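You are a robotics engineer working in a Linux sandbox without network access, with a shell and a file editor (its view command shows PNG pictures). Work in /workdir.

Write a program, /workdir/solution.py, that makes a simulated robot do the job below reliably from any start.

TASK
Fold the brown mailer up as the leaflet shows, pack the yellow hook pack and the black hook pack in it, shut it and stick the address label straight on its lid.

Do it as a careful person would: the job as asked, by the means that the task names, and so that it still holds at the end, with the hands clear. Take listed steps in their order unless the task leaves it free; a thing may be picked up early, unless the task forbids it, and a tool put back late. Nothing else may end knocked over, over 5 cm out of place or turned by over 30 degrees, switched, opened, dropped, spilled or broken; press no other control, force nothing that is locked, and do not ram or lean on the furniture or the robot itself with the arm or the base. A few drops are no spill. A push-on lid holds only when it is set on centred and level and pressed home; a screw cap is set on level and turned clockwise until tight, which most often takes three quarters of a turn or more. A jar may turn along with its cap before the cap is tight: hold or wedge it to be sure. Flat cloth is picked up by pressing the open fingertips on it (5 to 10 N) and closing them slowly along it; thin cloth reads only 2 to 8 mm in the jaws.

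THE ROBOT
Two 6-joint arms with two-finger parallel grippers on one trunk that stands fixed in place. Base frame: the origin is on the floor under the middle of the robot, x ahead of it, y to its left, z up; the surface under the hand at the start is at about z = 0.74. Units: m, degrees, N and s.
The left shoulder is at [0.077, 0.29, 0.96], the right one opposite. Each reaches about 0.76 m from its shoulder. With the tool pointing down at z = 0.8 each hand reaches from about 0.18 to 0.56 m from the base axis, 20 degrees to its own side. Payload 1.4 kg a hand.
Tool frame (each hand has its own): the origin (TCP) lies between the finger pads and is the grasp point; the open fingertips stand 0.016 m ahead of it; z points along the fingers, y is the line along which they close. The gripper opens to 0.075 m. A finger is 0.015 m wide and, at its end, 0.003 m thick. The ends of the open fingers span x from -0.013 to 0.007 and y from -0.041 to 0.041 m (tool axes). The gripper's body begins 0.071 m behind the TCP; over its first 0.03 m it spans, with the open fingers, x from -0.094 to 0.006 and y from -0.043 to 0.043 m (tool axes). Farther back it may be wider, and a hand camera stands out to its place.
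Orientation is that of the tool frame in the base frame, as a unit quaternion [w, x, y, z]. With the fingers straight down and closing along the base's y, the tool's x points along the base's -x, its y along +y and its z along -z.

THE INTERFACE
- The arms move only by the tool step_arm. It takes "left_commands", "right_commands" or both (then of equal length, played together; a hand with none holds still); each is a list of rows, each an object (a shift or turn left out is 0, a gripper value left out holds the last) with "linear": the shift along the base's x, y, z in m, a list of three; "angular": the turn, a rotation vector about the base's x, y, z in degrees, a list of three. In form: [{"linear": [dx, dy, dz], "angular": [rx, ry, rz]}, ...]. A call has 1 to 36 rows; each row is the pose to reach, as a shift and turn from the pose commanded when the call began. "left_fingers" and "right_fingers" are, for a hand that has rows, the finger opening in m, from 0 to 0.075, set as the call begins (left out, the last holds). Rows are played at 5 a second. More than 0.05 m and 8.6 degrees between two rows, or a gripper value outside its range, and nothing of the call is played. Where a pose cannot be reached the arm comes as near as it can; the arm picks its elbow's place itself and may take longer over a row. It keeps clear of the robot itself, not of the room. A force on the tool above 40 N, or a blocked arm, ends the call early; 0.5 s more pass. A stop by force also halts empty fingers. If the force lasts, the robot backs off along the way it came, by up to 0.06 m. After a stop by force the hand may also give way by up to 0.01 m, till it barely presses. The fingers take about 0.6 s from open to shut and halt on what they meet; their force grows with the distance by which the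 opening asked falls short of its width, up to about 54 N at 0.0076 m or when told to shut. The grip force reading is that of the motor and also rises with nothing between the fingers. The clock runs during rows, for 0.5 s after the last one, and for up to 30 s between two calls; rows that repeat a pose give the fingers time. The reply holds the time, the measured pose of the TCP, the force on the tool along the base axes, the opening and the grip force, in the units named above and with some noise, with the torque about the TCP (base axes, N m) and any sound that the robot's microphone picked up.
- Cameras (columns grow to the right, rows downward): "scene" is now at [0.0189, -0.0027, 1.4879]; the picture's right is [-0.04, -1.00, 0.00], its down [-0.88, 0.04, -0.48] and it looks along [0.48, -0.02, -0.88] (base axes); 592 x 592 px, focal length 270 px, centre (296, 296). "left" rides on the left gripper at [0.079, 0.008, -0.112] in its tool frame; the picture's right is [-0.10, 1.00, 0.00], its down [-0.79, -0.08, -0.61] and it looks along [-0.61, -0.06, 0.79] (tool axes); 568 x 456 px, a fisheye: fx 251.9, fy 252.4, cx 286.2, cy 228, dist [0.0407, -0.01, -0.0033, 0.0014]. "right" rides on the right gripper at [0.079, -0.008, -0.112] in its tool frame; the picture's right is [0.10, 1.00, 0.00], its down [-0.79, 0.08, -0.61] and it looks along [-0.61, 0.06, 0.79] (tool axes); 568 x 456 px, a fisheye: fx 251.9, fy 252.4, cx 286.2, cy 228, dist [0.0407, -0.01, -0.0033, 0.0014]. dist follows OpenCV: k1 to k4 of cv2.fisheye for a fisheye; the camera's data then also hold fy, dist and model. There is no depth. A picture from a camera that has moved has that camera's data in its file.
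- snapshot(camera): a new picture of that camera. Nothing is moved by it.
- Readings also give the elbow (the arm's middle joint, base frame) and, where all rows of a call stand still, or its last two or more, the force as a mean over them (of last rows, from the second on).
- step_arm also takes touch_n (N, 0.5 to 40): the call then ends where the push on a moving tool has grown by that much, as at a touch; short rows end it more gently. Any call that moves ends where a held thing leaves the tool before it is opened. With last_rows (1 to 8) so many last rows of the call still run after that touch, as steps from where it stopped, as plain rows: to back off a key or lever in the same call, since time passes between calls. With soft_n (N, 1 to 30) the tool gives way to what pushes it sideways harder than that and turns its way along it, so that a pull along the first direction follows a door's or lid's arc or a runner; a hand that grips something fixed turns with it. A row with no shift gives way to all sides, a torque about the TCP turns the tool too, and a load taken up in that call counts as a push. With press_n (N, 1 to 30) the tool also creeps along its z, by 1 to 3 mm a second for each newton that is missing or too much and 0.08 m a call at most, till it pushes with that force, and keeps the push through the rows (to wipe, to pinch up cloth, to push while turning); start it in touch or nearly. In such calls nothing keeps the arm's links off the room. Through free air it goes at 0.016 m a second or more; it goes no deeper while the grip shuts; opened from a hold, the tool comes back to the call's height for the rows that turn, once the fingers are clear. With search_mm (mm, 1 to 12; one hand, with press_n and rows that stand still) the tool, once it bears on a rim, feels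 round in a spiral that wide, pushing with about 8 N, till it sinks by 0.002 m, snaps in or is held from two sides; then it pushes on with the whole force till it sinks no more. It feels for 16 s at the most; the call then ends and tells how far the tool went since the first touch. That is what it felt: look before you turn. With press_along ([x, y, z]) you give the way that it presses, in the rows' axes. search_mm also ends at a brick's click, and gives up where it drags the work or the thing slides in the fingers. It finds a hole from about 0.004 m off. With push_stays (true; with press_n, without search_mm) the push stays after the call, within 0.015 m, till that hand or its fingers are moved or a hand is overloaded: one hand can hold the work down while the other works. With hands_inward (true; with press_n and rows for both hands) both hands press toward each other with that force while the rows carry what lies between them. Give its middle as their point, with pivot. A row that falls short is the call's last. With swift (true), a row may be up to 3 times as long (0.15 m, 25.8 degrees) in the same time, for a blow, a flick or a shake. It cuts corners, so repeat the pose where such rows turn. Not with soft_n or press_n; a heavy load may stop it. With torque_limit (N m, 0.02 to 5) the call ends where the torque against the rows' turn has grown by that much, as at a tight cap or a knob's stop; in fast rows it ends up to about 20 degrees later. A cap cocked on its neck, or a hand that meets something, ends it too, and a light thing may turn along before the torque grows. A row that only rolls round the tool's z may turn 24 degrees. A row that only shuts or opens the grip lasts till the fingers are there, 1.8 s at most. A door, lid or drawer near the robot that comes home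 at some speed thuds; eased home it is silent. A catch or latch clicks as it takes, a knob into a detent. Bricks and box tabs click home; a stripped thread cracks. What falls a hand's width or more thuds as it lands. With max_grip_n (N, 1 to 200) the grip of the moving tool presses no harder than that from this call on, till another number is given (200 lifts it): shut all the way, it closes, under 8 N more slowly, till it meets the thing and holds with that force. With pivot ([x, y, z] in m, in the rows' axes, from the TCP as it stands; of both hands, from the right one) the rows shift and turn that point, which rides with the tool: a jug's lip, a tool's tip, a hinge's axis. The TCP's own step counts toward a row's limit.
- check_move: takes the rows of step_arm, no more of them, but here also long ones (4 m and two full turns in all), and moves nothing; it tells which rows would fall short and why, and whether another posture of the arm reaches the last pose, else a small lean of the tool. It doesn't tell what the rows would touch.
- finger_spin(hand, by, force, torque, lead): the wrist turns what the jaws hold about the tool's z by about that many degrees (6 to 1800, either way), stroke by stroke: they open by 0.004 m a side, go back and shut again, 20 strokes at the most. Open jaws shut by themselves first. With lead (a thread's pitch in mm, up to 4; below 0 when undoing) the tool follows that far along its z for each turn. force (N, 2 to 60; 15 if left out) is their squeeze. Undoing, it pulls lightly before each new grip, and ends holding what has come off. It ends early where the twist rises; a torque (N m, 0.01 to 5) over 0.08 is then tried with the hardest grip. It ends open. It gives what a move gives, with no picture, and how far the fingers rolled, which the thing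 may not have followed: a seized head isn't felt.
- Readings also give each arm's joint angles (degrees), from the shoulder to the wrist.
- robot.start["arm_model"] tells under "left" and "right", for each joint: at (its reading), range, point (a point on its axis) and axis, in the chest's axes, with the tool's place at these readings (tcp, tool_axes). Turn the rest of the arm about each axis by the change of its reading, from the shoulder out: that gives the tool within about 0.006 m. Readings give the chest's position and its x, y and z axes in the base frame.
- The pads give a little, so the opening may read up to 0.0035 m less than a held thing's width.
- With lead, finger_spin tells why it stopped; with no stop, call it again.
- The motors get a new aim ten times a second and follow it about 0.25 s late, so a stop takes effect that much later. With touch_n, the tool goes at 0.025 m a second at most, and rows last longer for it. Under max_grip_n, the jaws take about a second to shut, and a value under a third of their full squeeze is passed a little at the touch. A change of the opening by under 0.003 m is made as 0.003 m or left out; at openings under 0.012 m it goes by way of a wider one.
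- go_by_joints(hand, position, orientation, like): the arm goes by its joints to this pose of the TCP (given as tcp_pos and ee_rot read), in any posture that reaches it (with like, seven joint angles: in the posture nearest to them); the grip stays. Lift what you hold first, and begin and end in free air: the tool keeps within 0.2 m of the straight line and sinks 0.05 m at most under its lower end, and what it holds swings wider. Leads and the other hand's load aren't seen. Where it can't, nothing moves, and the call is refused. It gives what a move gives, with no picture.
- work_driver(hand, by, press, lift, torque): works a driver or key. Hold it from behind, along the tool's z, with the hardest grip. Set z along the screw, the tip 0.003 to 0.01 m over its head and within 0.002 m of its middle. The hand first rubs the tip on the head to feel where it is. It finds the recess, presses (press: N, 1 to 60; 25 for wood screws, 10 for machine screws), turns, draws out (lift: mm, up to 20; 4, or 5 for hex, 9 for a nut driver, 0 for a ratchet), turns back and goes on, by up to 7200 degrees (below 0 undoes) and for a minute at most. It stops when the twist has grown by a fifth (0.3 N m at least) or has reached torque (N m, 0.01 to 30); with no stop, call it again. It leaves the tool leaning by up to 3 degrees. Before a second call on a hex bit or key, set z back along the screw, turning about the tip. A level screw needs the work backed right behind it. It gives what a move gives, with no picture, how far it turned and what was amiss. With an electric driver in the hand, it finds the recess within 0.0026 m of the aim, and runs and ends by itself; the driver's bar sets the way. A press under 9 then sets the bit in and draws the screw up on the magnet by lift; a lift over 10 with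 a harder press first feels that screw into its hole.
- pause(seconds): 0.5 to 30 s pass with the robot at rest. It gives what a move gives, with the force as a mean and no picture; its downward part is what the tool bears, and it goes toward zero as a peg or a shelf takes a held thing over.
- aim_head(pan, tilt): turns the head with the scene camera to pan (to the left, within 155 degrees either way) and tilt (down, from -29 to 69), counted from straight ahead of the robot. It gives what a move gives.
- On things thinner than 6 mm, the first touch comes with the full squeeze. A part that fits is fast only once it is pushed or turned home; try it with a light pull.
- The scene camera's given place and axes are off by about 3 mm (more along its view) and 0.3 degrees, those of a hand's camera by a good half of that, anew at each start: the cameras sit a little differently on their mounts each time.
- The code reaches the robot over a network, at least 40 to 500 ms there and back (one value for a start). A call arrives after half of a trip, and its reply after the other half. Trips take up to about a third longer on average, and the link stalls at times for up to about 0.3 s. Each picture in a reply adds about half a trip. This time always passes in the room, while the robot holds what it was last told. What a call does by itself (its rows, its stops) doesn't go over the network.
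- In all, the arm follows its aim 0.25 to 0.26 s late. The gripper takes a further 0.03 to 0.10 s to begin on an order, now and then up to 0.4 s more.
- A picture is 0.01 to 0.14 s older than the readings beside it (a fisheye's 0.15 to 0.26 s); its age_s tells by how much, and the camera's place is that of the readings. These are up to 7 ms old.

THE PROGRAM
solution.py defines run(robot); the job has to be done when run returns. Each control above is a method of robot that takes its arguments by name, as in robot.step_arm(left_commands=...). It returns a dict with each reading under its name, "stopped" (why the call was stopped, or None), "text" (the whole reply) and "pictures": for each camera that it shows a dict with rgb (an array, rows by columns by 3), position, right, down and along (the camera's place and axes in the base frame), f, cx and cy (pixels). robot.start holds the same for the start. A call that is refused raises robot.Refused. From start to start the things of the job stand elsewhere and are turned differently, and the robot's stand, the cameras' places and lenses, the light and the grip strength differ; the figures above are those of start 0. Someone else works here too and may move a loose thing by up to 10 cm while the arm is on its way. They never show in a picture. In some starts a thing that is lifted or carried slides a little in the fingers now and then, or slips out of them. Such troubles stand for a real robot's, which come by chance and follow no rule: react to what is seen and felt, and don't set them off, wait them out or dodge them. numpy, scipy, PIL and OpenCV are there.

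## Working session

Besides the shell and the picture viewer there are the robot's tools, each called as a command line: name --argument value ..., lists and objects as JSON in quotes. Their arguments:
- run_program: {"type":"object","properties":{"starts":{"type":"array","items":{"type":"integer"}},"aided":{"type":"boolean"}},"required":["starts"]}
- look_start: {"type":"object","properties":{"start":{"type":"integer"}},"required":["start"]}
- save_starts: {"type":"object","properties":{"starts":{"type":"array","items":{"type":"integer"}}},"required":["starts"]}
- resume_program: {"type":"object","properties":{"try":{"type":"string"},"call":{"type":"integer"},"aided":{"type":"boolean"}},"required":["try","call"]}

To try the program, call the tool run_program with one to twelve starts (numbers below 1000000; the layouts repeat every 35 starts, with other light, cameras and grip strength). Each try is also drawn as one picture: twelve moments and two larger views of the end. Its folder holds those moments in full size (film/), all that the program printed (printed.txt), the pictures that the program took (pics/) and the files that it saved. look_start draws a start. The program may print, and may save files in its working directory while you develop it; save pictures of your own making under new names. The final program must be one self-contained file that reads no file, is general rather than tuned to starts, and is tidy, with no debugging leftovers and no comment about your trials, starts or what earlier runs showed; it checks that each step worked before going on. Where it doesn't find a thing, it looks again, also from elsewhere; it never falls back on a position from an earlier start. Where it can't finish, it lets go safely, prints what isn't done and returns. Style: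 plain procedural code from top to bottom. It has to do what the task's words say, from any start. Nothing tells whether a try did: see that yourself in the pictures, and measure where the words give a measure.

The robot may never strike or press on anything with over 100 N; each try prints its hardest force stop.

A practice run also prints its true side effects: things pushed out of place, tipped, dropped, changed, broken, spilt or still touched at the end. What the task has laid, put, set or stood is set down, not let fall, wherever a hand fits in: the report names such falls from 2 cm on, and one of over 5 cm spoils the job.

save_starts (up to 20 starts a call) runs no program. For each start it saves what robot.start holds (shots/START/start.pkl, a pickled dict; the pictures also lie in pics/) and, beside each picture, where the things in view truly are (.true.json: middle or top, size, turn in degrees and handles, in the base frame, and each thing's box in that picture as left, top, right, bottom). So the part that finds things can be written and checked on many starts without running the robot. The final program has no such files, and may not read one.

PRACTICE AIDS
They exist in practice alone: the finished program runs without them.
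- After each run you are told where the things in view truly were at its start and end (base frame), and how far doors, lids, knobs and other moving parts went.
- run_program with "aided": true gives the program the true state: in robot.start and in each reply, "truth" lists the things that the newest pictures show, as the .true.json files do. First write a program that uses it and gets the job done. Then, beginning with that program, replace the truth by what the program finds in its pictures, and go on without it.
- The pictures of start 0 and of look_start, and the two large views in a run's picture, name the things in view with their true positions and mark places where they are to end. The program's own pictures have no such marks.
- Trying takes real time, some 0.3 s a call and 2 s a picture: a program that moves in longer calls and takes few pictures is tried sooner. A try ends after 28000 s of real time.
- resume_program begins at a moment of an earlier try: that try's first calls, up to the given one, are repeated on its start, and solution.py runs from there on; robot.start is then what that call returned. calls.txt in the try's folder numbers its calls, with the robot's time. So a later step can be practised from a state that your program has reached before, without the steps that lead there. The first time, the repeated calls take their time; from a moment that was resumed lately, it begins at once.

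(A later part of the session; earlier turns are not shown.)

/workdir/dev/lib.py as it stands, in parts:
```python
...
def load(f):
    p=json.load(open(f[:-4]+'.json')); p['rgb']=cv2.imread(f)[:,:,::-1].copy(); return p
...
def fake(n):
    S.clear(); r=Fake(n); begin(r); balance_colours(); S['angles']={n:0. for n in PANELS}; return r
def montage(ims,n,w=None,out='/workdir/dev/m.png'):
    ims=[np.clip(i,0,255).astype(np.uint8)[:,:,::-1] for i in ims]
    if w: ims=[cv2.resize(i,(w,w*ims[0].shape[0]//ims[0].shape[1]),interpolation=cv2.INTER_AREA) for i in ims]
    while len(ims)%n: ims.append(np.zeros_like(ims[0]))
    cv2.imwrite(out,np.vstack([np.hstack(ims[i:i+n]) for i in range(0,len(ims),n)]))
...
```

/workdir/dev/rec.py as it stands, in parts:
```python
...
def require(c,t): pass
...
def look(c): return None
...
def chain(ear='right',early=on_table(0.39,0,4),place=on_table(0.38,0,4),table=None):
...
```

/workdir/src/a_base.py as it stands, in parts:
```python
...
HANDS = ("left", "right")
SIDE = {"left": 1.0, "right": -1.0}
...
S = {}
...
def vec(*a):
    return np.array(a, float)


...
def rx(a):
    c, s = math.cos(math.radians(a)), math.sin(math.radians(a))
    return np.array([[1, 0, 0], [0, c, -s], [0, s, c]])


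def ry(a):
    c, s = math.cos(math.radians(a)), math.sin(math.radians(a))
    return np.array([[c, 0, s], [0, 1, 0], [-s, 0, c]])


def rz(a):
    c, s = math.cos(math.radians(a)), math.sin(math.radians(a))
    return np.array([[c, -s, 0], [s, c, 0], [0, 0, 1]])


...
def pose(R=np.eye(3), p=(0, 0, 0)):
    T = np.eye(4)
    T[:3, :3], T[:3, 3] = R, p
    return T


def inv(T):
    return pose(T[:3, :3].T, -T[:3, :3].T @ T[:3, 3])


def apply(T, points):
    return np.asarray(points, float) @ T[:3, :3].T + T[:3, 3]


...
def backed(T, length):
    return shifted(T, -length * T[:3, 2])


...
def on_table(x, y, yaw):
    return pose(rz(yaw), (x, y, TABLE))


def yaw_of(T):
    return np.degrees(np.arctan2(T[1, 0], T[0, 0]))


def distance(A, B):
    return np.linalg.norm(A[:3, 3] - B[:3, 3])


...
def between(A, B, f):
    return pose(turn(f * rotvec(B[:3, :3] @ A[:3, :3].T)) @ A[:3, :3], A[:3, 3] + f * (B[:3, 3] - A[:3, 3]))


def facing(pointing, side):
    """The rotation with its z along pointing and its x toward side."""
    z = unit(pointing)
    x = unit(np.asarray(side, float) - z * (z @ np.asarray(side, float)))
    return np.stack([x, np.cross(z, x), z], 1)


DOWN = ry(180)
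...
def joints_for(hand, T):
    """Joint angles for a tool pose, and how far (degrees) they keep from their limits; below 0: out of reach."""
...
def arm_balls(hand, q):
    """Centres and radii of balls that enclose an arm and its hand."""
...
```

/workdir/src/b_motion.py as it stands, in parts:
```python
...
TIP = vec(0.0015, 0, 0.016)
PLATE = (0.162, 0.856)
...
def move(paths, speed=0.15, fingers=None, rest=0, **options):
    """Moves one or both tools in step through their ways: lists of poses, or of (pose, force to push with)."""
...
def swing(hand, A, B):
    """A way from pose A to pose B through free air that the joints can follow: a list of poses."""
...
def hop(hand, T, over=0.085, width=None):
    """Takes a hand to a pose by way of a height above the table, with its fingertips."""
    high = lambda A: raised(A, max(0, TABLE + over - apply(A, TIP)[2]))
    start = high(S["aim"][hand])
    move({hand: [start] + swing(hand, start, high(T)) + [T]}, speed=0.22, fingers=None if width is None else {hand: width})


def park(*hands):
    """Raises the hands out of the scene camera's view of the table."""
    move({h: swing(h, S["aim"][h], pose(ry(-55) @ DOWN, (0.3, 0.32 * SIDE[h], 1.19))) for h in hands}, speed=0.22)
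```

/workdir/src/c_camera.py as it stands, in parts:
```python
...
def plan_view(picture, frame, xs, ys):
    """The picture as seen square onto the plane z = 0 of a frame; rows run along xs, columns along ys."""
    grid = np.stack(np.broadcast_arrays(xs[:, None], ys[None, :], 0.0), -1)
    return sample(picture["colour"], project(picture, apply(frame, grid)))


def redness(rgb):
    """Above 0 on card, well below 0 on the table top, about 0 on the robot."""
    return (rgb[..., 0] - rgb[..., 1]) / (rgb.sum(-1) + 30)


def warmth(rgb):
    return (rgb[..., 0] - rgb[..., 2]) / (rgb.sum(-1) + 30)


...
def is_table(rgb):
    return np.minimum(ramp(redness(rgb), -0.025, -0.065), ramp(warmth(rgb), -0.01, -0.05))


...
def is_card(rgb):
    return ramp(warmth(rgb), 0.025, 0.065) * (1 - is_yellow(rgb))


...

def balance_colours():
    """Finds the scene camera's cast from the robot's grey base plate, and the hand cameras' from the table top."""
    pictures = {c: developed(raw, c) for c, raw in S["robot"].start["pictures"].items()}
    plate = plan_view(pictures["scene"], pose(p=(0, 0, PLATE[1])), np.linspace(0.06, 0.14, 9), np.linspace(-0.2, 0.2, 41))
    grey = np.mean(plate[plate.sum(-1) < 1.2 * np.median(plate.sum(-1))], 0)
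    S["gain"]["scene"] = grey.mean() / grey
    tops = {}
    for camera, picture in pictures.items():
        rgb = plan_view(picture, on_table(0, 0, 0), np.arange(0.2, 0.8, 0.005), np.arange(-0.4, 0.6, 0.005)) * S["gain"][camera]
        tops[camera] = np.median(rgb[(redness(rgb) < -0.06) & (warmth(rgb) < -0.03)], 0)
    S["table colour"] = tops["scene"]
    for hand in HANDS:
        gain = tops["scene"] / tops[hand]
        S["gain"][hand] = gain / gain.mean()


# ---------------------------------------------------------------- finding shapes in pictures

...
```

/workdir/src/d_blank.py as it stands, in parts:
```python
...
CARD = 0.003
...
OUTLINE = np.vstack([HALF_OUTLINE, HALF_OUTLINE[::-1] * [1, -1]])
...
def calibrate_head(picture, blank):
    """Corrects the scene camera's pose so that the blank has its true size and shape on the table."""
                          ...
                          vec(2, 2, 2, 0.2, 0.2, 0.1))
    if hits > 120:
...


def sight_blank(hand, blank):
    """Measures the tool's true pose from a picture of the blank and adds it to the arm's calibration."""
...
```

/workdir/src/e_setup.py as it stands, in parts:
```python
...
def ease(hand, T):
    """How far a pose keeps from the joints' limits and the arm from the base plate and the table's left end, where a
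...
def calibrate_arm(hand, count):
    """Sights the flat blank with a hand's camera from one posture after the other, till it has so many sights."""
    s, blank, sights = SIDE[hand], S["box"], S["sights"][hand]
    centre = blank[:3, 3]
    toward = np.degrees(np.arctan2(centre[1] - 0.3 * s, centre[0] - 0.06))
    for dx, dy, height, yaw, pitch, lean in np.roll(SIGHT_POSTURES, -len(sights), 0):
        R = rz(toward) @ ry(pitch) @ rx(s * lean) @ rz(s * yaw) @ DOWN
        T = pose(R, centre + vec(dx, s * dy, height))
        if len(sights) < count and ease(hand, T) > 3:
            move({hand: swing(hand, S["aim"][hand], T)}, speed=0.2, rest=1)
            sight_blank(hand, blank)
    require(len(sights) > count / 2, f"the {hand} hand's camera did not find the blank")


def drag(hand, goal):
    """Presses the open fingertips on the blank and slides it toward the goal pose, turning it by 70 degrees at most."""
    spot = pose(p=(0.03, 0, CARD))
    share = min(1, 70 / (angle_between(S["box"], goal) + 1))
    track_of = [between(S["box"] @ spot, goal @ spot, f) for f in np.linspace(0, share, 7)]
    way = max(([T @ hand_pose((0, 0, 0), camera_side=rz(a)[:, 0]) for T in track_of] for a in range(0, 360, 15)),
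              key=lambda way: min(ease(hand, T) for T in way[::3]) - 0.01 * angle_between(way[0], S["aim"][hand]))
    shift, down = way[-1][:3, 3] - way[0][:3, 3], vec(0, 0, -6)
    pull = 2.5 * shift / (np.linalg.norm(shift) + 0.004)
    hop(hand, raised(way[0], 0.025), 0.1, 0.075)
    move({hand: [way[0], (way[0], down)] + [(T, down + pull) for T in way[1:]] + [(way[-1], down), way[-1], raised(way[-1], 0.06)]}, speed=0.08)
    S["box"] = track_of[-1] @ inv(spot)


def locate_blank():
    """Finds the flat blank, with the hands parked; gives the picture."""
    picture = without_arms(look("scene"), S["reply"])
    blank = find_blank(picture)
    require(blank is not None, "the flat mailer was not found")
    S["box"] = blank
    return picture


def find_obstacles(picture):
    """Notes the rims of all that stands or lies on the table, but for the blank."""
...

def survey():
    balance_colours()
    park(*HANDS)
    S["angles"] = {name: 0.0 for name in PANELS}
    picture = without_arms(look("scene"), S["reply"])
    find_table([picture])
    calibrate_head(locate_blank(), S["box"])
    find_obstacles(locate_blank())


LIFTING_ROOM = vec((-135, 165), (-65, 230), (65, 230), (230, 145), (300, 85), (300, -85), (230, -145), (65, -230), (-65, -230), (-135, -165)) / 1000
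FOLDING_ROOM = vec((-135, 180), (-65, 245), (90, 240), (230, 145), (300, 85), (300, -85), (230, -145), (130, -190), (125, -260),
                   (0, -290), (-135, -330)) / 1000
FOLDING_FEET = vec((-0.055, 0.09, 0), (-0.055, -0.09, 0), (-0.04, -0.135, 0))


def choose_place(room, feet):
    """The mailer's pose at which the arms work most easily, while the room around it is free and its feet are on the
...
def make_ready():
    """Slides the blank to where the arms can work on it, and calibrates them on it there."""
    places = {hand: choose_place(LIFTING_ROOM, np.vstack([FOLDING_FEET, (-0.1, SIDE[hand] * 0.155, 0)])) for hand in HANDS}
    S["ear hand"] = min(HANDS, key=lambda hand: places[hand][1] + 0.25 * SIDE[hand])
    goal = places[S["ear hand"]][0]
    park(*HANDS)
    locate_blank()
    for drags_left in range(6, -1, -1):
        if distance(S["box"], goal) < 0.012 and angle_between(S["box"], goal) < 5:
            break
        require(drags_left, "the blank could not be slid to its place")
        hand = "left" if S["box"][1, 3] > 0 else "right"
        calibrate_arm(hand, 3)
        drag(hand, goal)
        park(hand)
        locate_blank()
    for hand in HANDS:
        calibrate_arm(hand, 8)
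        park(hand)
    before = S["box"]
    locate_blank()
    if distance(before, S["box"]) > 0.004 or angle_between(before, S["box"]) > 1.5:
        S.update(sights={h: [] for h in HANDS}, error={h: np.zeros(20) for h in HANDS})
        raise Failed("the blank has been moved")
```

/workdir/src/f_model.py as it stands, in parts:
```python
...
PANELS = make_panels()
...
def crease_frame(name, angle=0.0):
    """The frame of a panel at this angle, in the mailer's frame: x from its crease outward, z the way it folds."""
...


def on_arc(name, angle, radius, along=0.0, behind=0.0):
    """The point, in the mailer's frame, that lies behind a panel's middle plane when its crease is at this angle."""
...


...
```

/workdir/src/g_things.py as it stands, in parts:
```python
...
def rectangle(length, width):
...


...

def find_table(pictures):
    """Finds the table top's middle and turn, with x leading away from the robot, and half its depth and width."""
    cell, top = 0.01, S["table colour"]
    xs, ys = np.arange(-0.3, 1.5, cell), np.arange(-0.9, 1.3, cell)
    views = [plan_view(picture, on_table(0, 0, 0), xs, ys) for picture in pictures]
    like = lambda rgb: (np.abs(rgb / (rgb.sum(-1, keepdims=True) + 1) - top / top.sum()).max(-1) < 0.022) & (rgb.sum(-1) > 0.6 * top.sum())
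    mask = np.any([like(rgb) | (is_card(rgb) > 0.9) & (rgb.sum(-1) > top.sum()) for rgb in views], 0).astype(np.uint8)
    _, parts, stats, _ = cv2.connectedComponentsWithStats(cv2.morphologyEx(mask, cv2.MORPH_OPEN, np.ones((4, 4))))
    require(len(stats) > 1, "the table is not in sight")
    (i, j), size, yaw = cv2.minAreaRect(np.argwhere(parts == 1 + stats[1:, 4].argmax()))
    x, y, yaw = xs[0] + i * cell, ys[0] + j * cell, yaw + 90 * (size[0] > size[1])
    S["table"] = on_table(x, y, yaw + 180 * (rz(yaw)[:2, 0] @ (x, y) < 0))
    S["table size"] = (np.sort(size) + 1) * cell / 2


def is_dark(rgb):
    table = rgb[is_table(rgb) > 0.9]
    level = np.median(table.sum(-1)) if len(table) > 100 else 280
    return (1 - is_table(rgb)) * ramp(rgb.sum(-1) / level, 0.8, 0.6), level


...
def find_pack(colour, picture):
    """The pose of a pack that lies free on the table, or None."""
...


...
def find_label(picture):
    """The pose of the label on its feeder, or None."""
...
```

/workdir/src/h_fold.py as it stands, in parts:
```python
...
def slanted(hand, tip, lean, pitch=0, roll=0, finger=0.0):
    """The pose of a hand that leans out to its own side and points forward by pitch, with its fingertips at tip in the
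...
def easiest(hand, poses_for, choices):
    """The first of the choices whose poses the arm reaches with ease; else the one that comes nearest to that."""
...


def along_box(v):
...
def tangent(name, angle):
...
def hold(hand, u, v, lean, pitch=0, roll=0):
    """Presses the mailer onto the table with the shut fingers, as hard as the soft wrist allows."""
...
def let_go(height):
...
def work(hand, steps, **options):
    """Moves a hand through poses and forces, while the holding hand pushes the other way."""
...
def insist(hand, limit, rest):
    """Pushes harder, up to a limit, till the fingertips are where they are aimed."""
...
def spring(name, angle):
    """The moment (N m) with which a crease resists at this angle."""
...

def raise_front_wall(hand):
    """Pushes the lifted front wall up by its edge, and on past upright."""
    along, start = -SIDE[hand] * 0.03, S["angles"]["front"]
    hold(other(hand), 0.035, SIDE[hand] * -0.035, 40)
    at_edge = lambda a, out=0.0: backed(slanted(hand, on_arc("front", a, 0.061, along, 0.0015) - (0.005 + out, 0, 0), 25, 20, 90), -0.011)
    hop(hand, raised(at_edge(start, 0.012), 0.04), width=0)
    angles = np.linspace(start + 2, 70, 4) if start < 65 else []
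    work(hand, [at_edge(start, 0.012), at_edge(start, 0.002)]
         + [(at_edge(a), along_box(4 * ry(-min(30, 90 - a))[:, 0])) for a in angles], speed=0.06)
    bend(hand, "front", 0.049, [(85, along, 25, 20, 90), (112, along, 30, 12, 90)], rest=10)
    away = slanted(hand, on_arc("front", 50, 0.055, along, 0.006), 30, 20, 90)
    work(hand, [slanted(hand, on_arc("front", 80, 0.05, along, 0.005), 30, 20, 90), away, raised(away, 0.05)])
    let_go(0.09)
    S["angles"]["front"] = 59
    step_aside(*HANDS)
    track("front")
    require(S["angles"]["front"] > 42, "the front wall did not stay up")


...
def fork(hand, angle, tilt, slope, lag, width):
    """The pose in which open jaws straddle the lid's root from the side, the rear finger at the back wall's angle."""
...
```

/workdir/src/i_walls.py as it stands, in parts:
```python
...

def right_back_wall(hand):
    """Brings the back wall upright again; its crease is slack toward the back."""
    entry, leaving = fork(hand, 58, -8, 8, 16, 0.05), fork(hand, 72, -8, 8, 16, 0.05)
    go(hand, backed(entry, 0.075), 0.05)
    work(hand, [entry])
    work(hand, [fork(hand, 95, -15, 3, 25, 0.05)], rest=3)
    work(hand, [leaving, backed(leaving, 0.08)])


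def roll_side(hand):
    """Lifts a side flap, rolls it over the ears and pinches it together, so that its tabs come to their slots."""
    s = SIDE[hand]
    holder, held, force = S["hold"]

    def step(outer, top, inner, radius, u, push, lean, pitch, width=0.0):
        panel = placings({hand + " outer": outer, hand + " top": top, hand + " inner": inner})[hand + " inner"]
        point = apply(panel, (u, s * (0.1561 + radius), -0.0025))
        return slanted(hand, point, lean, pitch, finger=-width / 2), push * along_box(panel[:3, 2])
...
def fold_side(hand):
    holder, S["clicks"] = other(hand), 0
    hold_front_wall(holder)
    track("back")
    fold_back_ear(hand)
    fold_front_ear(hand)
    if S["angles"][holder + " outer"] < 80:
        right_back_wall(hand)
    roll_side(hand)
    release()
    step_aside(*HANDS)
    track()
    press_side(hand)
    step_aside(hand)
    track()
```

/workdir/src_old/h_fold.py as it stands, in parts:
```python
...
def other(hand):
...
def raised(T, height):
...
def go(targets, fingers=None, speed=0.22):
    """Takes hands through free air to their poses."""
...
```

View /workdir/dev/m.png

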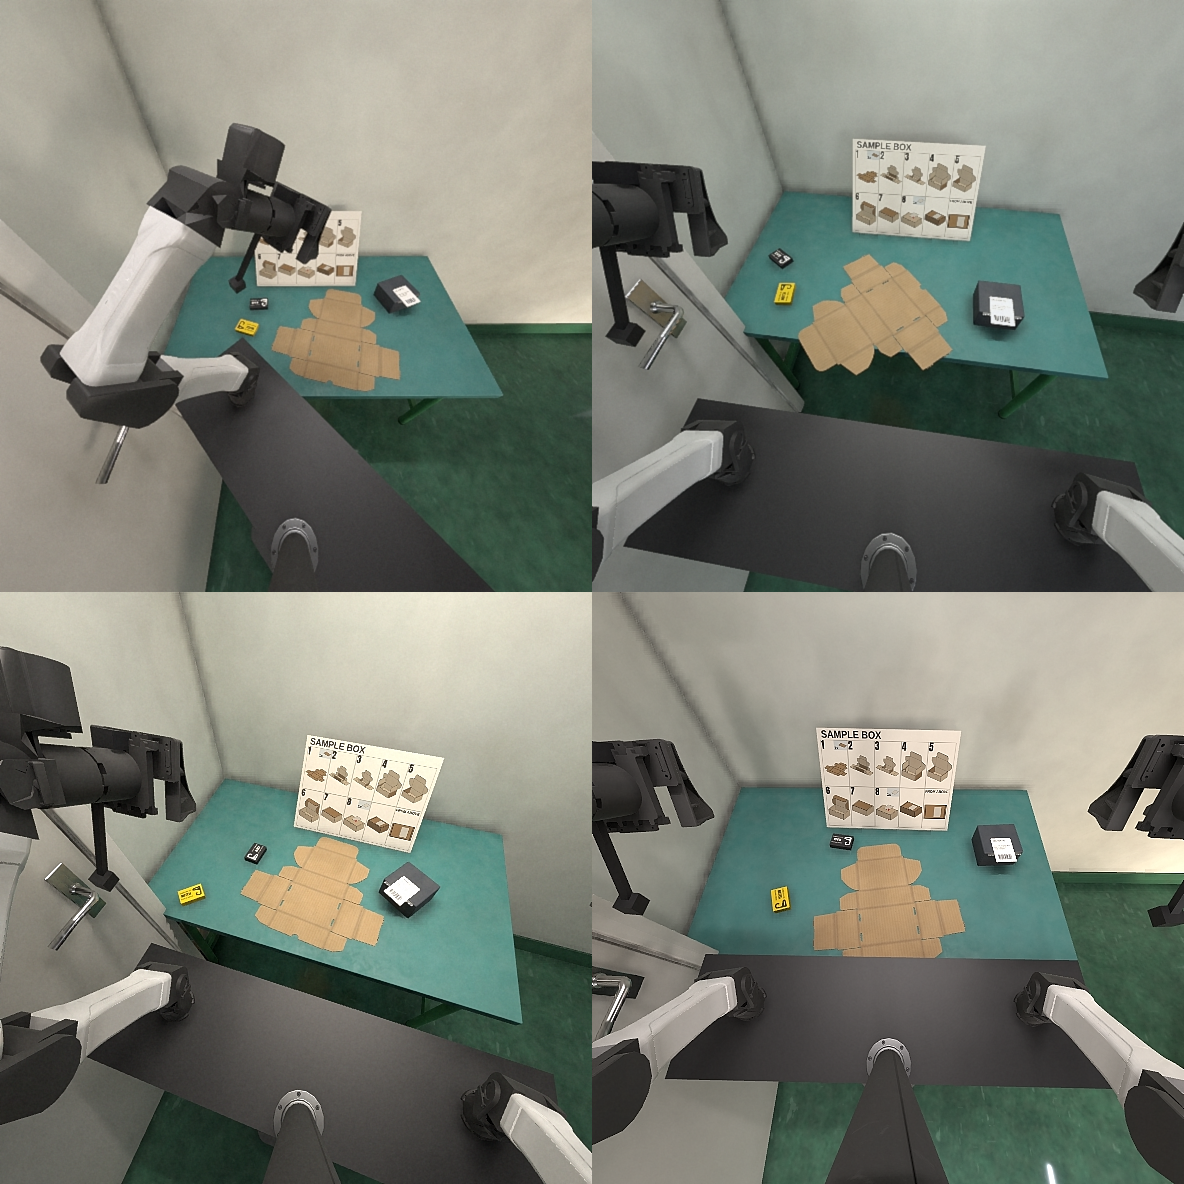

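```bash
cd /workdir; cat > dev/t_map4.py <<'E'
exec(open('/workdir/dev/rec.py').read().split("if __name__")[0])
def worst(R,sel):
    g={}
    for r in R:
        if sel(r[0]):
            m=ease(r[1],r[6]); k='.'.join([n for n in r[0].split('>') if n not in('move','work')][-2:])+':'+r[1][0]
            if m<g.get(k,(2,))[0]: g[k]=(m,)
    return ' '.join('%s %.0f'%(k,*v) for k,v in sorted(g.items(),key=lambda kv:kv[1])[:6])
for a in sys.argv[1:]:
    v=[float(v) for v in a.split(',')]; B=on_table(*v[:3]); R=chain('right',B,B,on_table(0.55,0.3,0))
    print(a,'E:',worst(R,lambda n:'e_front_wall' in n or 't_front_wall' in n),'| P:',worst(R,lambda n:not('e_front_wall' in n or 't_front_wall' in n or 'label' in n)))
E
python3 dev/t_map4.py .32,0,4 .335,-.02,1 .35,0,4 .365,.067,0 .365,.067,9 .41,0,4 .43,.03,5 .465,.06,8 .375,-.04,2
```

```text
.32,0,4 E: raise_front_wall:r -27 raise_front_wall.hop:r -17 lift_front_wall:r -9 lift_front_wall.flick:r -2 | P: raise_back_wall:l -85 raise_back_wall.go:l -59 right_back_wall.go:l -29 roll_side.hop:l -18 fold_side.roll_side:l -17 lift_lid:r -13
.335,-.02,1 E: raise_front_wall:r -21 raise_front_wall.hop:r -10 lift_front_wall:r -9 lift_front_wall.flick:r -1 | P: raise_back_wall:l -108 raise_back_wall.go:l -68 right_back_wall.go:l -38 fold_side.right_back_wall:l -15 lift_lid:r -13 lift_lid.release:r -6
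.35,0,4 E: raise_front_wall:r -12 raise_front_wall.hop:r -8 | P: raise_back_wall:l -90 raise_back_wall.go:l -68 right_back_wall.go:l -39 fold_side.right_back_wall:l -17 lift_lid:r -3 roll_side.hop:l -3
.365,.067,0 E: raise_front_wall:r -6 raise_front_wall.hop:r -6 | P: raise_back_wall:l -68 raise_back_wall.go:l -67 right_back_wall.go:l -63 fold_side.right_back_wall:l -58 pinch.hop:r 0 lift_lid:r 1
.365,.067,9 E: raise_front_wall.hop:r -3 raise_front_wall:r -3 | P: raise_back_wall:l -69 raise_back_wall.go:l -67 right_back_wall.go:l -43 fold_side.right_back_wall:l -26 roll_side.hop:l -8 fold_side.roll_side:l -6
.41,0,4 E:  | P: raise_back_wall:l -83 raise_back_wall.go:l -81 right_back_wall.go:l -56 fold_side.right_back_wall:l -37
.43,.03,5 E:  | P: raise_back_wall.go:l -96 raise_back_wall:l -88 right_back_wall.go:l -59 fold_side.right_back_wall:l -51
.465,.06,8 E: lift_front_wall:r -19 | P: raise_back_wall.go:l -117 raise_back_wall:l -107 right_back_wall.go:l -78 fold_side.right_back_wall:l -60 fold_wing.hop:r -37 fold_wing:r -29
.375,-.04,2 E: raise_front_wall.hop:r -0 raise_front_wall:r -0 | P: raise_back_wall.go:l -71 right_back_wall.go:l -50 fold_side.right_back_wall:l -11 lift_lid:r -1 raise_back_wall:l -0
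```

```bash
cd /workdir; cat > dev/t_map5.py <<'E'
exec(open('/workdir/dev/rec.py').read().split("if __name__")[0])
v=[float(v) for v in sys.argv[1].split(',')]; B=on_table(*v[:3]); R=chain('right',B,B,on_table(0.55,0.3,0))
for i,r in enumerate(R):
    if ease(r[1],r[6])<float(sys.argv[2]):
        q,m=joints_for(r[1],r[6]); c,rad=arm_balls(r[1],q); pl=np.maximum(c[10:,0]-PLATE[0],c[10:,2]-PLATE[1])-0.8*rad[10:]; k=pl.argmin()
        print(i,r[0][-30:],r[1][0],np.round(q),'%.0f'%m,'ball',k+10,np.round(c[k+10]*1000),'%.0f'%(pl[k]*1000))
E
python3 dev/t_map5.py .38,0,4 2
```

```text
68 raise_back_wall>go>move l [  -2.  103.   14.  157.   10. -116.] -69 ball 16 [387. 278. 798.] 201
69 raise_back_wall>work>move l [   6.  106.   14.  173.    2. -135.] -85 ball 16 [385. 215. 800.] 199
79 raise_back_wall>work>move l [  -3.   67.   64.   99.   12. -109.] -11 ball 16 [423. 289. 792.] 237
116 d_side>right_back_wall>go>move l [  -3.   98.   14.  144.   10. -117.] -56 ball 16 [420. 284. 787.] 234
117 side>right_back_wall>work>move l [  6.  66.  68.  60.   3. -55.] 1 ball 16 [419. 210. 783.] 233
120 side>right_back_wall>work>move l [  -3.   73.   57.  112.   11. -117.] -24 ball 16 [418. 288. 788.] 232
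```

```bash
cd /workdir; grep -n "fork" src_old/*.py dev/x*.py | cut -c1-220 | head -30; cat dev/t_map3.py | head -30; grep -n "def fork" -A8 src_old/*.py | cut -c1-200 | head -24
```

```text
src_old/i_walls.py:3:def fork(hand, angle, beta, delta, lag, width, radius=0.078, v=0.066):
src_old/i_walls.py:52:    go({hand: backed(fork(hand, 58, -15, 0, 10, 0.05), 0.075)}, {hand: 0.05})
src_old/i_walls.py:53:    work(hand, [fork(hand, 58, -15, 0, 10, 0.05)])
src_old/i_walls.py:54:    work(hand, [fork(hand, 95, -15, 0, 25, 0.05)], rest=3)
src_old/i_walls.py:55:    work(hand, [fork(hand, 72, -15, 0, 10, 0.05), backed(fork(hand, 72, -15, 0, 10, 0.05), 0.08)])
dev/x10.py:5:    def fork(th,r,beta,delta,lag,w,v=0.066,behind=0.0015):
dev/x10.py:10:    fstep=lambda th,r,*a:(fork(th,r,*a),0.004*max(0,min(th-70,el(th)))/r*tangent('back',th))
dev/x10.py:18:    go({hand:backed(fork(65,0.078,-15,0,10,w),0.06)},{hand:w}); work(hand,[fork(65,0.078,-15,0,10,w)])
dev/x10.py:23:        work(hand,[fork(135,0.078,-28,18,25,0.035),fork(120,0.078,-20,15,25,0.035)],speed=0.1)
dev/x10.py:24:        work(hand,[fork(95,0.078,-15,0,15,w),fork(to,0.078,-15,0,10,w)],speed=0.07,fingers={hand:w})
dev/x10.py:26:    work(hand,[fork(42,0.078,-15,0,-10,w)],speed=0.07,rest=2); see('pushed back'); work(hand,[fork(62,0.078,-15,0,5,w)],speed=0.07,rest=2); see('free')
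dev/x10.py:27:    work(hand,[fstep(93,0.078,-15,0,25,w)],speed=0.07,rest=2); see('pushed fwd'); work(hand,[fork(66,0.078,-15,0,5,w)],speed=0.07,rest=2); see('free')
dev/x11.py:4:    def fork(th,r,beta,delta,lag,w,v=0.066,behind=0.0015):
dev/x11.py:26:    go({hand:backed(fork(58,0.078,-15,0,10,w),0.075)},{hand:w}); work(hand,[fork(58,0.078,-15,0,10,w)])
dev/x11.py:27:    work(hand,[fork(95,0.078,-15,0,25,w)],rest=3); tell('fwd'); work(hand,[fork(72,0.078,-15,0,10,w)]); work(hand,[backed(S['aim'][hand],0.08)]); look('scene'); sync('repushed',B=82)
dev/x7.py:8:    def fork(th,r,beta,delta,lag,w,v=0.066,behind=0.0015):
dev/x7.py:13:    fstep=lambda th,r,*a:(fork(th,r,*a),0.004*max(0,min(th-50,el(th)))/r*tangent('back',th))
dev/x7.py:28:    work(hand,[fork(52,0.11,-5,-8,0,w,0.09,0.006)],fingers={hand:w},speed=0.05,rest=2); tell('open')
dev/x7.py:29:    work(hand,[fork(50,0.078,-12,-5,15,w,0.066,0.008)],speed=0.07); tell('slid'); look(hand)
dev/x7.py:35:    work(hand,[fork(135,0.078,-28,18,25,w),fork(120,0.078,-20,15,25,w),fork(95,0.078,-15,0,15,w),fork(80,0.078,-15,0,5,w)],speed=0.07); tell('back')
exec(open('/workdir/dev/lib.py').read())
R=pickle.load(open('dev/poses.pkl','rb'))['right']
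def why(h,T):
    q,m=joints_for(h,T); d=np.r_[q-LIMITS[:,0],LIMITS[:,1]-q]; i=d.argmin()
    return ('far' if d[i]>m+1e-6 else 'q%d%s'%(i%6+1,'-+'[i//6]))
G=[];prev=None
for i,r in enumerate(R):
    n=r[0].split('>'); k=n[2]
    if k=='fold_side': k+='R' if r[5]['left outer']>80 and not (r[1]=='left' and 'press_side' in n) and r[5]['left inner'] and i>140 else 'L'
    if k=='fold_wing': k+='R' if r[5]['left wing']>80 else 'L'
    if 'step_aside' in n or n[2]=='release': continue
    if k!=prev: G.append((k,[]))
    G[-1][1].append(i); prev=k
P=[(0.33,0.0),(0.38,-0.05),(0.38,0),(0.36,0.08),(0.425,0.02),(0.37,0.13),(0.39,0.175)]
print(' '*16,*['%-24s'%(p,) for p in P])
for k,I in G:
    row=''
    for p in P:
        res={a:min((joints_for(R[i][1],on_table(*p,a)@R[i][2])[1],i) for i in I) for a in range(-30,50,5)}
        a=max(res,key=lambda a:res[a][0]); ok=[b for b in res if res[b][0]>2]; i=res[a][1]
        row+='%-25s'%('%.0f@%d %s%d%s %s'%(res[a][0],a,R[i][1][0],i,why(R[i][1],on_table(*p,a)@R[i][2]),(min(ok),max(ok)) if ok else ''))
    print('%-16s'%k,row)
src_old/i_walls.py:3:def fork(hand, angle, beta, delta, lag, width, radius=0.078, v=0.066):
src_old/i_walls.py-4-    """The pose in which open jaws straddle the lid's root from the side, the rear finger at the back wall's angle."""
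src_old/i_walls.py-5-    s = SIDE[hand]
src_old/i_walls.py-6-    R = rz(s * beta) @ rx(-s * delta) @ ry(lag)
src_old/i_walls.py-7-    R = hand_pose((0, 0, 0), R @ (0, -s, 0), R @ (-1, 0, 0))[:3, :3]
src_old/i_walls.py-8-    S["pt"] = point = vec(0.007, -np.sign(R[2, 1]) * width / 2, 0.016)
src_old/i_walls.py-9-    return S["box"] @ crease_frame("back") @ pose(ry(-angle)) @ pose(R, vec(radius, s * v, -0.0015) - R @ point)
src_old/i_walls.py-10-
src_old/i_walls.py-11-
```

```bash
cd /workdir; cat > dev/t_fork.py <<'E'
exec(open('/workdir/dev/lib.py').read())
fake(0); S['angles']['front']=59
P=[(0.34,0,2),(0.38,-0.04,2),(0.365,0.067,0),(0.365,0.07,9),(0.425,0.03,5),(0.385,0.15,17)]
def m(a,t,sl,lag,back):
    o=[]
    for p in P:
        S['box']=on_table(*p); T=fork('left',a,t,sl,lag,0.05); o.append(min(joints_for('left',U)[1] for U in (T,backed(T,back))))
    return np.array(o)
for a,back in ((35,.07),(42,.07),(58,.07),(72,.07),(90,0),(105,0),(120,0),(135,0),(148,0)):
    res=sorted(((np.minimum(m(a,t,sl,lag,back),10).sum()-0.1*abs(sl)+0.05*t,t,sl,lag) for t in range(-35,1,5) for sl in range(-20,21,5) for lag in (10,18,25)),reverse=True)
    print(a,*[(r[1:],np.round(m(a,*r[1:],back)).astype(int).tolist()) for r in res[:2]])
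for w in ((42,-15,0,15),(58,-15,0,10),(70,-12,4,20),(90,-15,2,25),(105,-17,8,27),(120,-20,15,30),(135,-28,18,25),(148,-35,20,20)): print(w,m(*w,0))
E
python3 dev/t_fork.py
```

```text
35 ((0, -15, 25), [13, 17, 10, 11, 12, 10]) ((0, -15, 18), [13, 17, 10, 11, 13, 10])
42 ((-5, -15, 25), [14, 17, 13, 13, 14, 13]) ((-5, -15, 18), [14, 17, 13, 13, 14, 13])
58 ((-10, -10, 25), [12, 15, 12, 12, 12, 12]) ((-10, -10, 18), [13, 15, 12, 12, 12, 12])
72 ((-15, -5, 25), [14, 16, 14, 14, 14, 14]) ((-15, -5, 18), [14, 16, 14, 14, 14, 14])
90 ((-15, 0, 25), [19, 22, 13, 15, 16, 13]) ((-15, 0, 18), [19, 22, 13, 15, 16, 13])
105 ((-15, 0, 25), [23, 27, 13, 18, 19, 14]) ((-15, 0, 18), [23, 27, 13, 18, 19, 14])
120 ((-15, 0, 25), [16, 21, 14, 17, 23, 15]) ((-15, 0, 18), [13, 19, 14, 15, 23, 15])
135 ((-15, 10, 25), [17, 29, 16, 16, 23, 17]) ((-15, 10, 18), [16, 28, 16, 15, 23, 17])
148 ((-15, 15, 25), [14, 25, 16, 12, 27, 15]) ((-15, 20, 25), [17, 29, 10, 16, 28, 15])
(42, -15, 0, 15) [  8.    8.4 -30.2   9.3 -24.3  -7. ]
(58, -15, 0, 10) [11.1 12.6  8.9 10.8 10.7 12.3]
(70, -12, 4, 20) [ 8.3 10.3  2.9  8.   7.9 10.1]
(90, -15, 2, 25) [17.  20.  13.  14.2 15.1 13. ]
(105, -17, 8, 27) [20.1 22.9 16.5 17.4 18.1 16.4]
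(120, -20, 15, 30) [27.  29.4 22.6 24.2 24.7 22.6]
(135, -28, 18, 25) [21.8 34.2 29.4 19.1 38.2 19.8]
(148, -35, 20, 20) [11.9 25.  13.4  7.1 25.6  4.8]
```

```bash
cd /workdir; python3 - <<'E'
def sub(f,a,b,n=1):
    s=open(f).read(); assert s.count(a)>=1,(f,a); open(f,'w').write(s.replace(a,b) if n==0 else s.replace(a,b,n))
s=open('src/h_fold.py').read()
a=s.index('def fork('); b=s.index('    let_go(0.09)\n    S["angles"]["back"] = 83')
s=s[:a]+'''FORK_WAY = vec((35, -2, -15, 22), (58, -10, -10, 16), (72, -15, -5, 18), (90, -15, 0, 25), (105, -17, 7, 27), (120, -20, 15, 30),
               (135, -28, 18, 25), (148, -33, 20, 20))


def fork(angle, width=0.05):
    """The pose in which the left jaws straddle the lid's root from the side, the rear finger at the back wall's angle."""
    tilt, slope, lag = (np.interp(angle, FORK_WAY[:, 0], column) for column in FORK_WAY.T[1:])
    R = rz(tilt) @ rx(-slope) @ ry(lag)
    R = facing(R @ (0, -1, 0), R @ (-1, 0, 0))
    fingertip = vec(0.007, -np.sign(R[2, 1]) * width / 2, 0.016)
    return S["box"] @ crease_frame("back", angle) @ pose(R, vec(0.078, 0.066, -0.0015) - R @ fingertip)


def raise_back_wall():
    """Bends the back wall far over, by the lid, so that it comes to rest about upright."""
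    hand, start = "left", min(S["angles"]["back"] - 10, 65)
    hold("right", -0.03, -0.125, 40)
    step = lambda a, width: (fork(a, width), 0.051 * np.clip(a - start - 10, 0, 8 + 0.37 * a) * tangent("back", a))
    go(hand, backed(fork(start), 0.07), 0.05)
    work(hand, [fork(start)], speed=0.1)
    work(hand, [step(a, 0.05) for a in (72, 90, 105, 120)], speed=0.07)
    work(hand, [step(a, 0.035) for a in (135, 148)], speed=0.07, fingers={hand: 0.035}, rest=2)
    insist(hand, 8, rest=8)
    work(hand, [fork(a, 0.035) for a in (135, 120, 95, 76)], speed=0.07)
    work(hand, [backed(S["aim"][hand], 0.08)])
'''+s[b:]
open('src/h_fold.py','w').write(s)
s=open('src/i_walls.py').read()
a=s.index('def right_back_wall('); b=s.index('def roll_side')
s=s[:a]+'''def right_back_wall():
    """Brings the back wall upright again; its crease is slack toward the back."""
    go("left", backed(fork(58), 0.075), 0.05)
    work("left", [fork(58)])
    work("left", [fork(72), fork(95)], rest=3)
    work("left", [fork(72), backed(fork(72), 0.08)])


'''+s[b:]
s=s.replace('''    if S["angles"][holder + " outer"] < 80:
        right_back_wall(hand)''','''    if hand == "left":
        right_back_wall()''')
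open('src/i_walls.py','w').write(s)
E
cat > dev/t_leaf.py <<'E'
exec(open('/workdir/dev/lib.py').read())
for n in range(35):
    r=fake(n); p=look('scene'); t=[t for t in json.load(open(f'shots/{n}/pics/000_scene.true.json'))['things'] if t['name']=='brown mailer']
    if not t:
        t=[t for c in('left','right') for t in json.load(open(f'shots/{n}/pics/000_{c}.true.json'))['things'] if t['name']=='brown mailer']
    c=t[0]['centre']; a=45*(n in(4,15,27))
    xs=np.arange(0.1,0.6,.002); v=plan_view(p,on_table(c[0],c[1],a),xs,np.arange(-.25,.25,.004))
    w=((v.sum(-1)>1.45*S['table colour'].sum())&(is_card(v)<.5)&(is_table(v)<.3)).astype(np.uint8); w=cv2.morphologyEx(w,cv2.MORPH_OPEN,np.ones((2,6)))
    k=np.nonzero((w.sum(1)>15)&(xs>0.27))[0]
    print(n,'%.3f'%(c[0]+xs[k[0]]) if len(k) else '-',end=' | ')
E
python3 dev/t_leaf.py; python3 dev/t_map4.py .335,-.02,1 .35,0,4 .365,.067,0 .41,0,4 .43,.03,5 .385,.15,17
```

```text
0 0.693 | 1 0.795 | 2 0.697 | 3 0.680 | 4 0.688 | 5 0.690 | 6 0.695 | 7 0.693 | 8 0.741 | 9 0.789 | 10 0.701 | 11 0.740 | 12 0.703 | 13 0.741 | 14 0.692 | 15 0.546 | 16 0.619 | 17 0.747 | 18 0.691 | 19 0.836 | 20 0.748 | 21 0.632 | 22 0.702 | 23 0.690 | 24 0.757 | 25 0.703 | 26 0.651 | 27 0.678 | 28 0.695 | 29 0.640 | 30 0.788 | 31 0.636 | 32 0.649 | 33 0.642 | 34 0.736 | .335,-.02,1 E: raise_front_wall:r -21 raise_front_wall.hop:r -10 lift_front_wall:r -9 lift_front_wall.flick:r -1 | P: lift_lid:r -13 lift_lid.release:r -6 pinch.hop:r -6 roll_side.hop:l -2 fold_side.roll_side:l -2 lift_lid.pinch:r -2
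.35,0,4 E: raise_front_wall:r -12 raise_front_wall.hop:r -8 | P: lift_lid:r -3 roll_side.hop:l -3 pinch.hop:r -3 lift_lid.release:r -2 fold_side.roll_side:l -2
.365,.067,0 E: raise_front_wall:r -6 raise_front_wall.hop:r -6 | P: pinch.hop:r 0 lift_lid:r 1
.41,0,4 E:  | P: 
.43,.03,5 E:  | P: 
.385,.15,17 E: lift_front_wall:r -14 | P: fold_wing.hop:r -26 fold_wing:r -20 roll_side.hop:l -16 fold_side.roll_side:l -14
```

```bash
cd /workdir; python3 - <<'E'
def sub(f,a,b,n=1):
    s=open(f).read(); assert s.count(a)>=1,(f,a); open(f,'w').write(s.replace(a,b) if n==0 else s.replace(a,b,n))
def cut(f,a,b,new):
    s=open(f).read(); i=s.index(a); j=s.index(b,i) if b else len(s); open(f,'w').write(s[:i]+new+s[j:])
cut('src/c_camera.py','def balance_colours','# ---------------------------------------------------------------- finding shapes','''def balance_scene_camera():
    """Finds the scene camera's colour cast from the robot's grey base plate."""
    plate = plan_view(look("scene"), pose(p=(0, 0, PLATE[1])), np.linspace(0.06, 0.14, 9), np.linspace(-0.2, 0.2, 41))
    grey = np.mean(plate[plate.sum(-1) < 1.2 * np.median(plate.sum(-1))], 0)
    gain = S["gain"]["scene"] / grey
    S["gain"]["scene"] = gain / gain.mean()


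def table_colour(picture):
    """The colour of the table top around the blank."""
    rgb = plan_view(picture, S["box"], np.arange(-0.1, 0.28, 0.005), np.arange(-0.22, 0.22, 0.005))
    top = rgb[(redness(rgb) < -0.06) & (warmth(rgb) < -0.03)]
    require(len(top) > 100, "the table top is not in sight")
    return np.median(top, 0)


def balance_hand_camera(hand):
    """Makes a hand's camera see the table top in the colour that the scene camera sees."""
    gain = S["gain"][hand] * S["table colour"] / table_colour(look(hand))
    S["gain"][hand] = gain / gain.mean()


''')
cut('src/g_things.py','def find_table','def is_dark','''def find_table(picture):
    """Finds the table top's middle and turn, with x leading away from the robot, and half its depth and width."""
    cell, top = 0.005, S["table colour"]
    xs, ys = np.arange(-0.3, 1.5, cell), np.arange(-0.9, 1.3, cell)
    rgb = plan_view(picture, on_table(0, 0, 0), xs, ys)
    mask = (np.abs(rgb / (rgb.sum(-1, keepdims=True) + 1) - top / top.sum()).max(-1) < 0.025) & (rgb.sum(-1) > 0.62 * top.sum())
    _, parts, stats, _ = cv2.connectedComponentsWithStats(cv2.morphologyEx(mask.astype(np.uint8), cv2.MORPH_OPEN, np.ones((7, 7))))
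    cells = np.argwhere((parts > 0) & (stats[parts, 4] * cell ** 2 > 0.01))
    require(len(cells), "the table is not in sight")
    (i, j), size, yaw = cv2.minAreaRect(cells)
    x, y, yaw = xs[0] + i * cell, ys[0] + j * cell, yaw + 90 * (size[0] > size[1])
    S["table"] = on_table(x, y, yaw + 180 * (rz(yaw)[:2, 0] @ (x, y) < 0))
    S["table size"] = np.sort(size) * cell / 2


''')
cut('src/b_motion.py','def park',None,'''def park(*hands):
    """Raises the hands out of the scene camera's view of the table."""
    ways = {}
    for hand in hands:
        s = SIDE[hand]
        turned = pose(rz(s * max(0, 1.3 * s * yaw_of(S["table"]))), (0.06, s * 0.3, 0))
        ways[hand] = swing(hand, S["aim"][hand], turned @ pose(ry(-55) @ DOWN, (0.24, s * 0.02, 1.19)))
    move(ways, speed=0.22)
''')
cut('src/e_setup.py','def drag','def locate_blank','''def drag(goal):
    """Presses fingertips on the blank and slides it toward the goal pose: with both hands, turning it by 60 degrees
    at most, or, where both do not reach it, with the nearer one."""
    spot = pose(p=(0.03, 0, CARD))
    start, end = S["box"] @ spot, goal @ spot
    twist = np.clip(yaw_of(inv(start) @ end), -60, 60)
    heading = np.degrees(np.arctan2(start[1, 3], start[0, 3]))

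    def way(hand, spacing, lean, pitch):
        tips = [between(start, end, f)[:3, 3] + rz(heading + (f - 0.5) * twist) @ (0, SIDE[hand] * spacing, 0) for f in np.linspace(0, 1, 7)]
        R = rz(heading) @ ry(-pitch) @ rx(-SIDE[hand] * lean) @ DOWN
        return [pose(R, tip - R @ TIP) for tip in tips]

    def easy_way(hand, spacing):
        slants = ((25, 10), (25, -10), (35, 25), (45, 35), (20, 40))
        return way(hand, spacing, *easiest(hand, lambda slant: [raised(T, h) for T in way(hand, spacing, *slant)[::6] for h in (0, 0.07)], slants))

    ways = {hand: easy_way(hand, 0.07) for hand in HANDS}
    if min(ease(hand, raised(ways[hand][0], 0.07)) for hand in HANDS) < 0:
        nearer = "left" if heading > 0 else "right"
        ways = {nearer: easy_way(nearer, 0)}
    for hand, poses in ways.items():
        calibrate_arm(hand, 3)
        park(hand)
    paths, down = {}, vec(0, 0, -6)
    for hand, poses in ways.items():
        hop(hand, raised(poses[0], 0.025), 0.07, 0)
        pulls = [down + 4 * (B - A)[:3, 3] / (distance(A, B) + 0.0003) for A, B in zip(poses, poses[1:])]
        paths[hand] = [poses[0], (poses[0], down), *zip(poses[1:], pulls), (poses[-1], down), poses[-1], raised(poses[-1], 0.07)]
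    move(paths, speed=0.08)
    park(*ways)


''')
sub('src/e_setup.py','''            sight_blank(hand, blank)
''','''            if not sights:
                balance_hand_camera(hand)
            sight_blank(hand, blank)
''')
cut('src/e_setup.py','def survey','LIFTING_ROOM','''def survey():
    """Finds the blank, the table and what stands on it."""
    S.update({"angles": {name: 0.0 for name in PANELS}, "table": on_table(0.5, 0.15, 0), "table size": vec(0.4, 0.65)})
    park(*HANDS)
    balance_scene_camera()
    picture = locate_blank()
    calibrate_head(picture, S["box"])
    S["table colour"] = table_colour(picture)
    find_table(picture)
    park(*HANDS)
    picture = locate_blank()
    find_table(picture)
    find_obstacles(picture)


''')
sub('src/e_setup.py','''        hand = "left" if S["box"][1, 3] > 0 else "right"
        calibrate_arm(hand, 3)
        drag(hand, goal)
        park(hand)
''','''        drag(goal)
''')
sub('src/e_setup.py','''        calibrate_arm(hand, 3)
        park(hand)
''','''        if len(S["sights"][hand]) < 3:
            calibrate_arm(hand, 3)
            park(hand)
''')
sub('src/e_setup.py','''    for hand, poses in ways.items():
        if len''','''    for hand in ways:
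        if len''')
sub('src/e_setup.py','''    park(*HANDS)
    locate_blank()
    for drags_left''','''    for drags_left''')
sub('src/e_setup.py','(300, 85), (300, -85)','(290, 80), (290, -80)',0)
cut('src/h_fold.py','def raise_front_wall','    let_go(0.09)\n    S["angles"]["front"] = 59','''def raise_front_wall(hand):
    """Pushes the lifted front wall up by its edge, with the front finger, and on past upright."""
    along, start, width = -SIDE[hand] * 0.03, S["angles"]["front"], 0.04
    hold(other(hand), 0.048, SIDE[hand] * -0.04, 40)
    finger_at = lambda point, lean=25, pitch=10: slanted(hand, point, lean, pitch, 90, -width / 2)
    at_edge = lambda a, out=0.0: backed(finger_at(on_arc("front", a, 0.061, along, 0.0015) - (out, 0, 0)), -0.011)
    on_face = lambda a, radius, behind: finger_at(on_arc("front", a, radius, along, behind), 30)
    hop(hand, raised(at_edge(start, 0.012), 0.04), width=width)
    work(hand, [at_edge(start, 0.012), at_edge(start, 0.002)]
         + [(at_edge(a), along_box(4 * ry(-min(30, 90 - a))[:, 0])) for a in np.linspace(start + 2, 70, 4)], speed=0.06)
    work(hand, [(on_face(a, 0.049, 0.0015), spring("front", a) / 0.049 * tangent("front", a)) for a in (85, 98, 112)], speed=0.07, rest=10)
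    work(hand, [on_face(80, 0.05, 0.002), on_face(50, 0.055, 0.003), raised(on_face(50, 0.055, 0.003), 0.05)])
''')
s=open('dev/lib.py').read().replace("balance_colours(); ","balance_scene_camera(); S['table']=on_table(0.5,0.15,0); S['table size']=vec(.4,.65); ")
s+='''
class Replay:
    def __init__(s,run,n):
        s.run=run; s.f=sorted(glob.glob(f'/workdir/runs/{run}/pics/{n:03d}_*.png'))[0]
    def snapshot(s,camera): return {'pictures':{camera:load(s.f)}}
def state(run,n):
    """S as it was when picture n of a run was taken; look() then gives that picture."""
    S.clear(); S.update(pickle.load(open(f'/workdir/runs/{run}/st_{n:03d}.pkl','rb'))); S['robot']=Replay(run,n)
    return {t['name']+('2' if i and t['name']=='hook pack' and any(u['name']=='hook pack' for u in S['_truth'][:i]) else ''):t for i,t in enumerate(S['_truth'] or [])}
'''
open('dev/lib.py','w').write(s)
E
cat > dev/t_tab.py <<'E'
exec(open('/workdir/dev/lib.py').read())
ims=[]
for n in (4,19,24,31):
    tr=state(f'062_start{n}',2); S['table']=on_table(0.5,0.15,0); S['table size']=vec(.4,.65); S['angles']={n:0. for n in PANELS}
    balance_scene_camera(); t=time.time(); p=locate_blank(); calibrate_head(p,S['box']); p=locate_blank(); S['table colour']=table_colour(p); find_table(p); find_obstacles(p)
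    out=f"{n} T {S['table'][:2,3]*100} {yaw_of(S['table']):.0f} {S['table size']*100} {time.time()-t:.1f}s"
    for col in ('yellow','black'):
        T=find_pack(col,p)
        if T is None: out+=f' {col[0]}:-'; continue
        k=min((t for t in tr.values() if t['name']=='hook pack'),key=lambda t:np.hypot(*(t['centre'][:2]-T[:2,3])))
        out+=' %s:%.0f,%.0f,%.0f'%(col[0],*(T[:2,3]-k['centre'][:2])*1000,(yaw_of(T)-k['yaw']+90)%180-90)
    T=find_label(p); k=tr['address label']
    out+=' L:-' if T is None else ' L:%.0f,%.0f,%.0f'%(*(T[:2,3]-k['centre'][:2])*1000,(yaw_of(T)-k['yaw']-90+180)%360-180)
    pl={h:choose_place(LIFTING_ROOM, np.vstack([FOLDING_FEET, (-0.1, SIDE[h] * 0.155, 0)])) for h in HANDS}; pl['P']=choose_place(FOLDING_ROOM,FOLDING_FEET)
    print(out,*['%s(%.0f,%.0f,%.0f)%.1f'%(k[0],*v[0][:2,3]*1000,yaw_of(v[0]),v[1]) for k,v in pl.items()])
    xs,ys=np.arange(1.05,0,-.002),np.arange(.85,-.6,-.002); im=np.clip(plan_view(p,on_table(0,0,0),xs,ys),0,255).astype(np.uint8).copy()
    px=lambda P:np.c_[(ys[0]-P[:,1])/.002,(xs[0]-P[:,0])/.002].astype(np.int32); z=lambda P:np.c_[P,np.zeros(len(P))]
    cv2.polylines(im,[px(apply(S['table'],z(rectangle(*2*S['table size']))))],True,(255,0,0))
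    for q in px(S['obstacles']): cv2.circle(im,tuple(map(int,q)),1,(255,0,255))
    cv2.polylines(im,[px(apply(min(pl['left'],pl['right'],key=lambda v:v[1])[0],z(OUTLINE)))],True,(255,255,0)); cv2.polylines(im,[px(apply(pl['P'][0],z(FOLDING_ROOM)))],True,(0,0,255)); ims.append(im)
montage(ims,2)
E
python3 dev/t_tab.py; python3 dev/rec.py;  python3 dev/t_map4.py .35,0,4
```

```text
4 T [48.1 36.1] 45 [32.4 52.3] 0.4s y:-4,4,-1 b:-4,4,-3 L:-8,4,-1 l(377,145,18)3.0 r(390,206,24)6.4 P(377,145,18)3.0
19 T [70.2  3.5] -0 [32.2 54.5] 0.4s y:2,3,-1 b:2,2,3 L:1,4,0 l(474,48,-2)14.0 r(450,46,10)6.6 P(444,91,7)7.2
24 T [61.3  8. ] -0 [32.2 54.5] 0.4s y:8,-1,-0 b:9,-2,-2 L:7,-3,0 l(407,83,7)2.6 r(370,57,9)0.4 P(362,49,7)0.5
31 T [50.8  3.4] 0 [31.6 54.8] 0.4s y:-1,1,0 b:-1,1,-0 L:0,2,-1 l(343,-15,2)1.4 r(343,-15,2)1.4 P(343,-16,2)1.4
290
.35,0,4 E:  | P: lift_lid:r -3 roll_side.hop:l -3 pinch.hop:r -3 lift_lid.release:r -2 fold_side.roll_side:l -2
```

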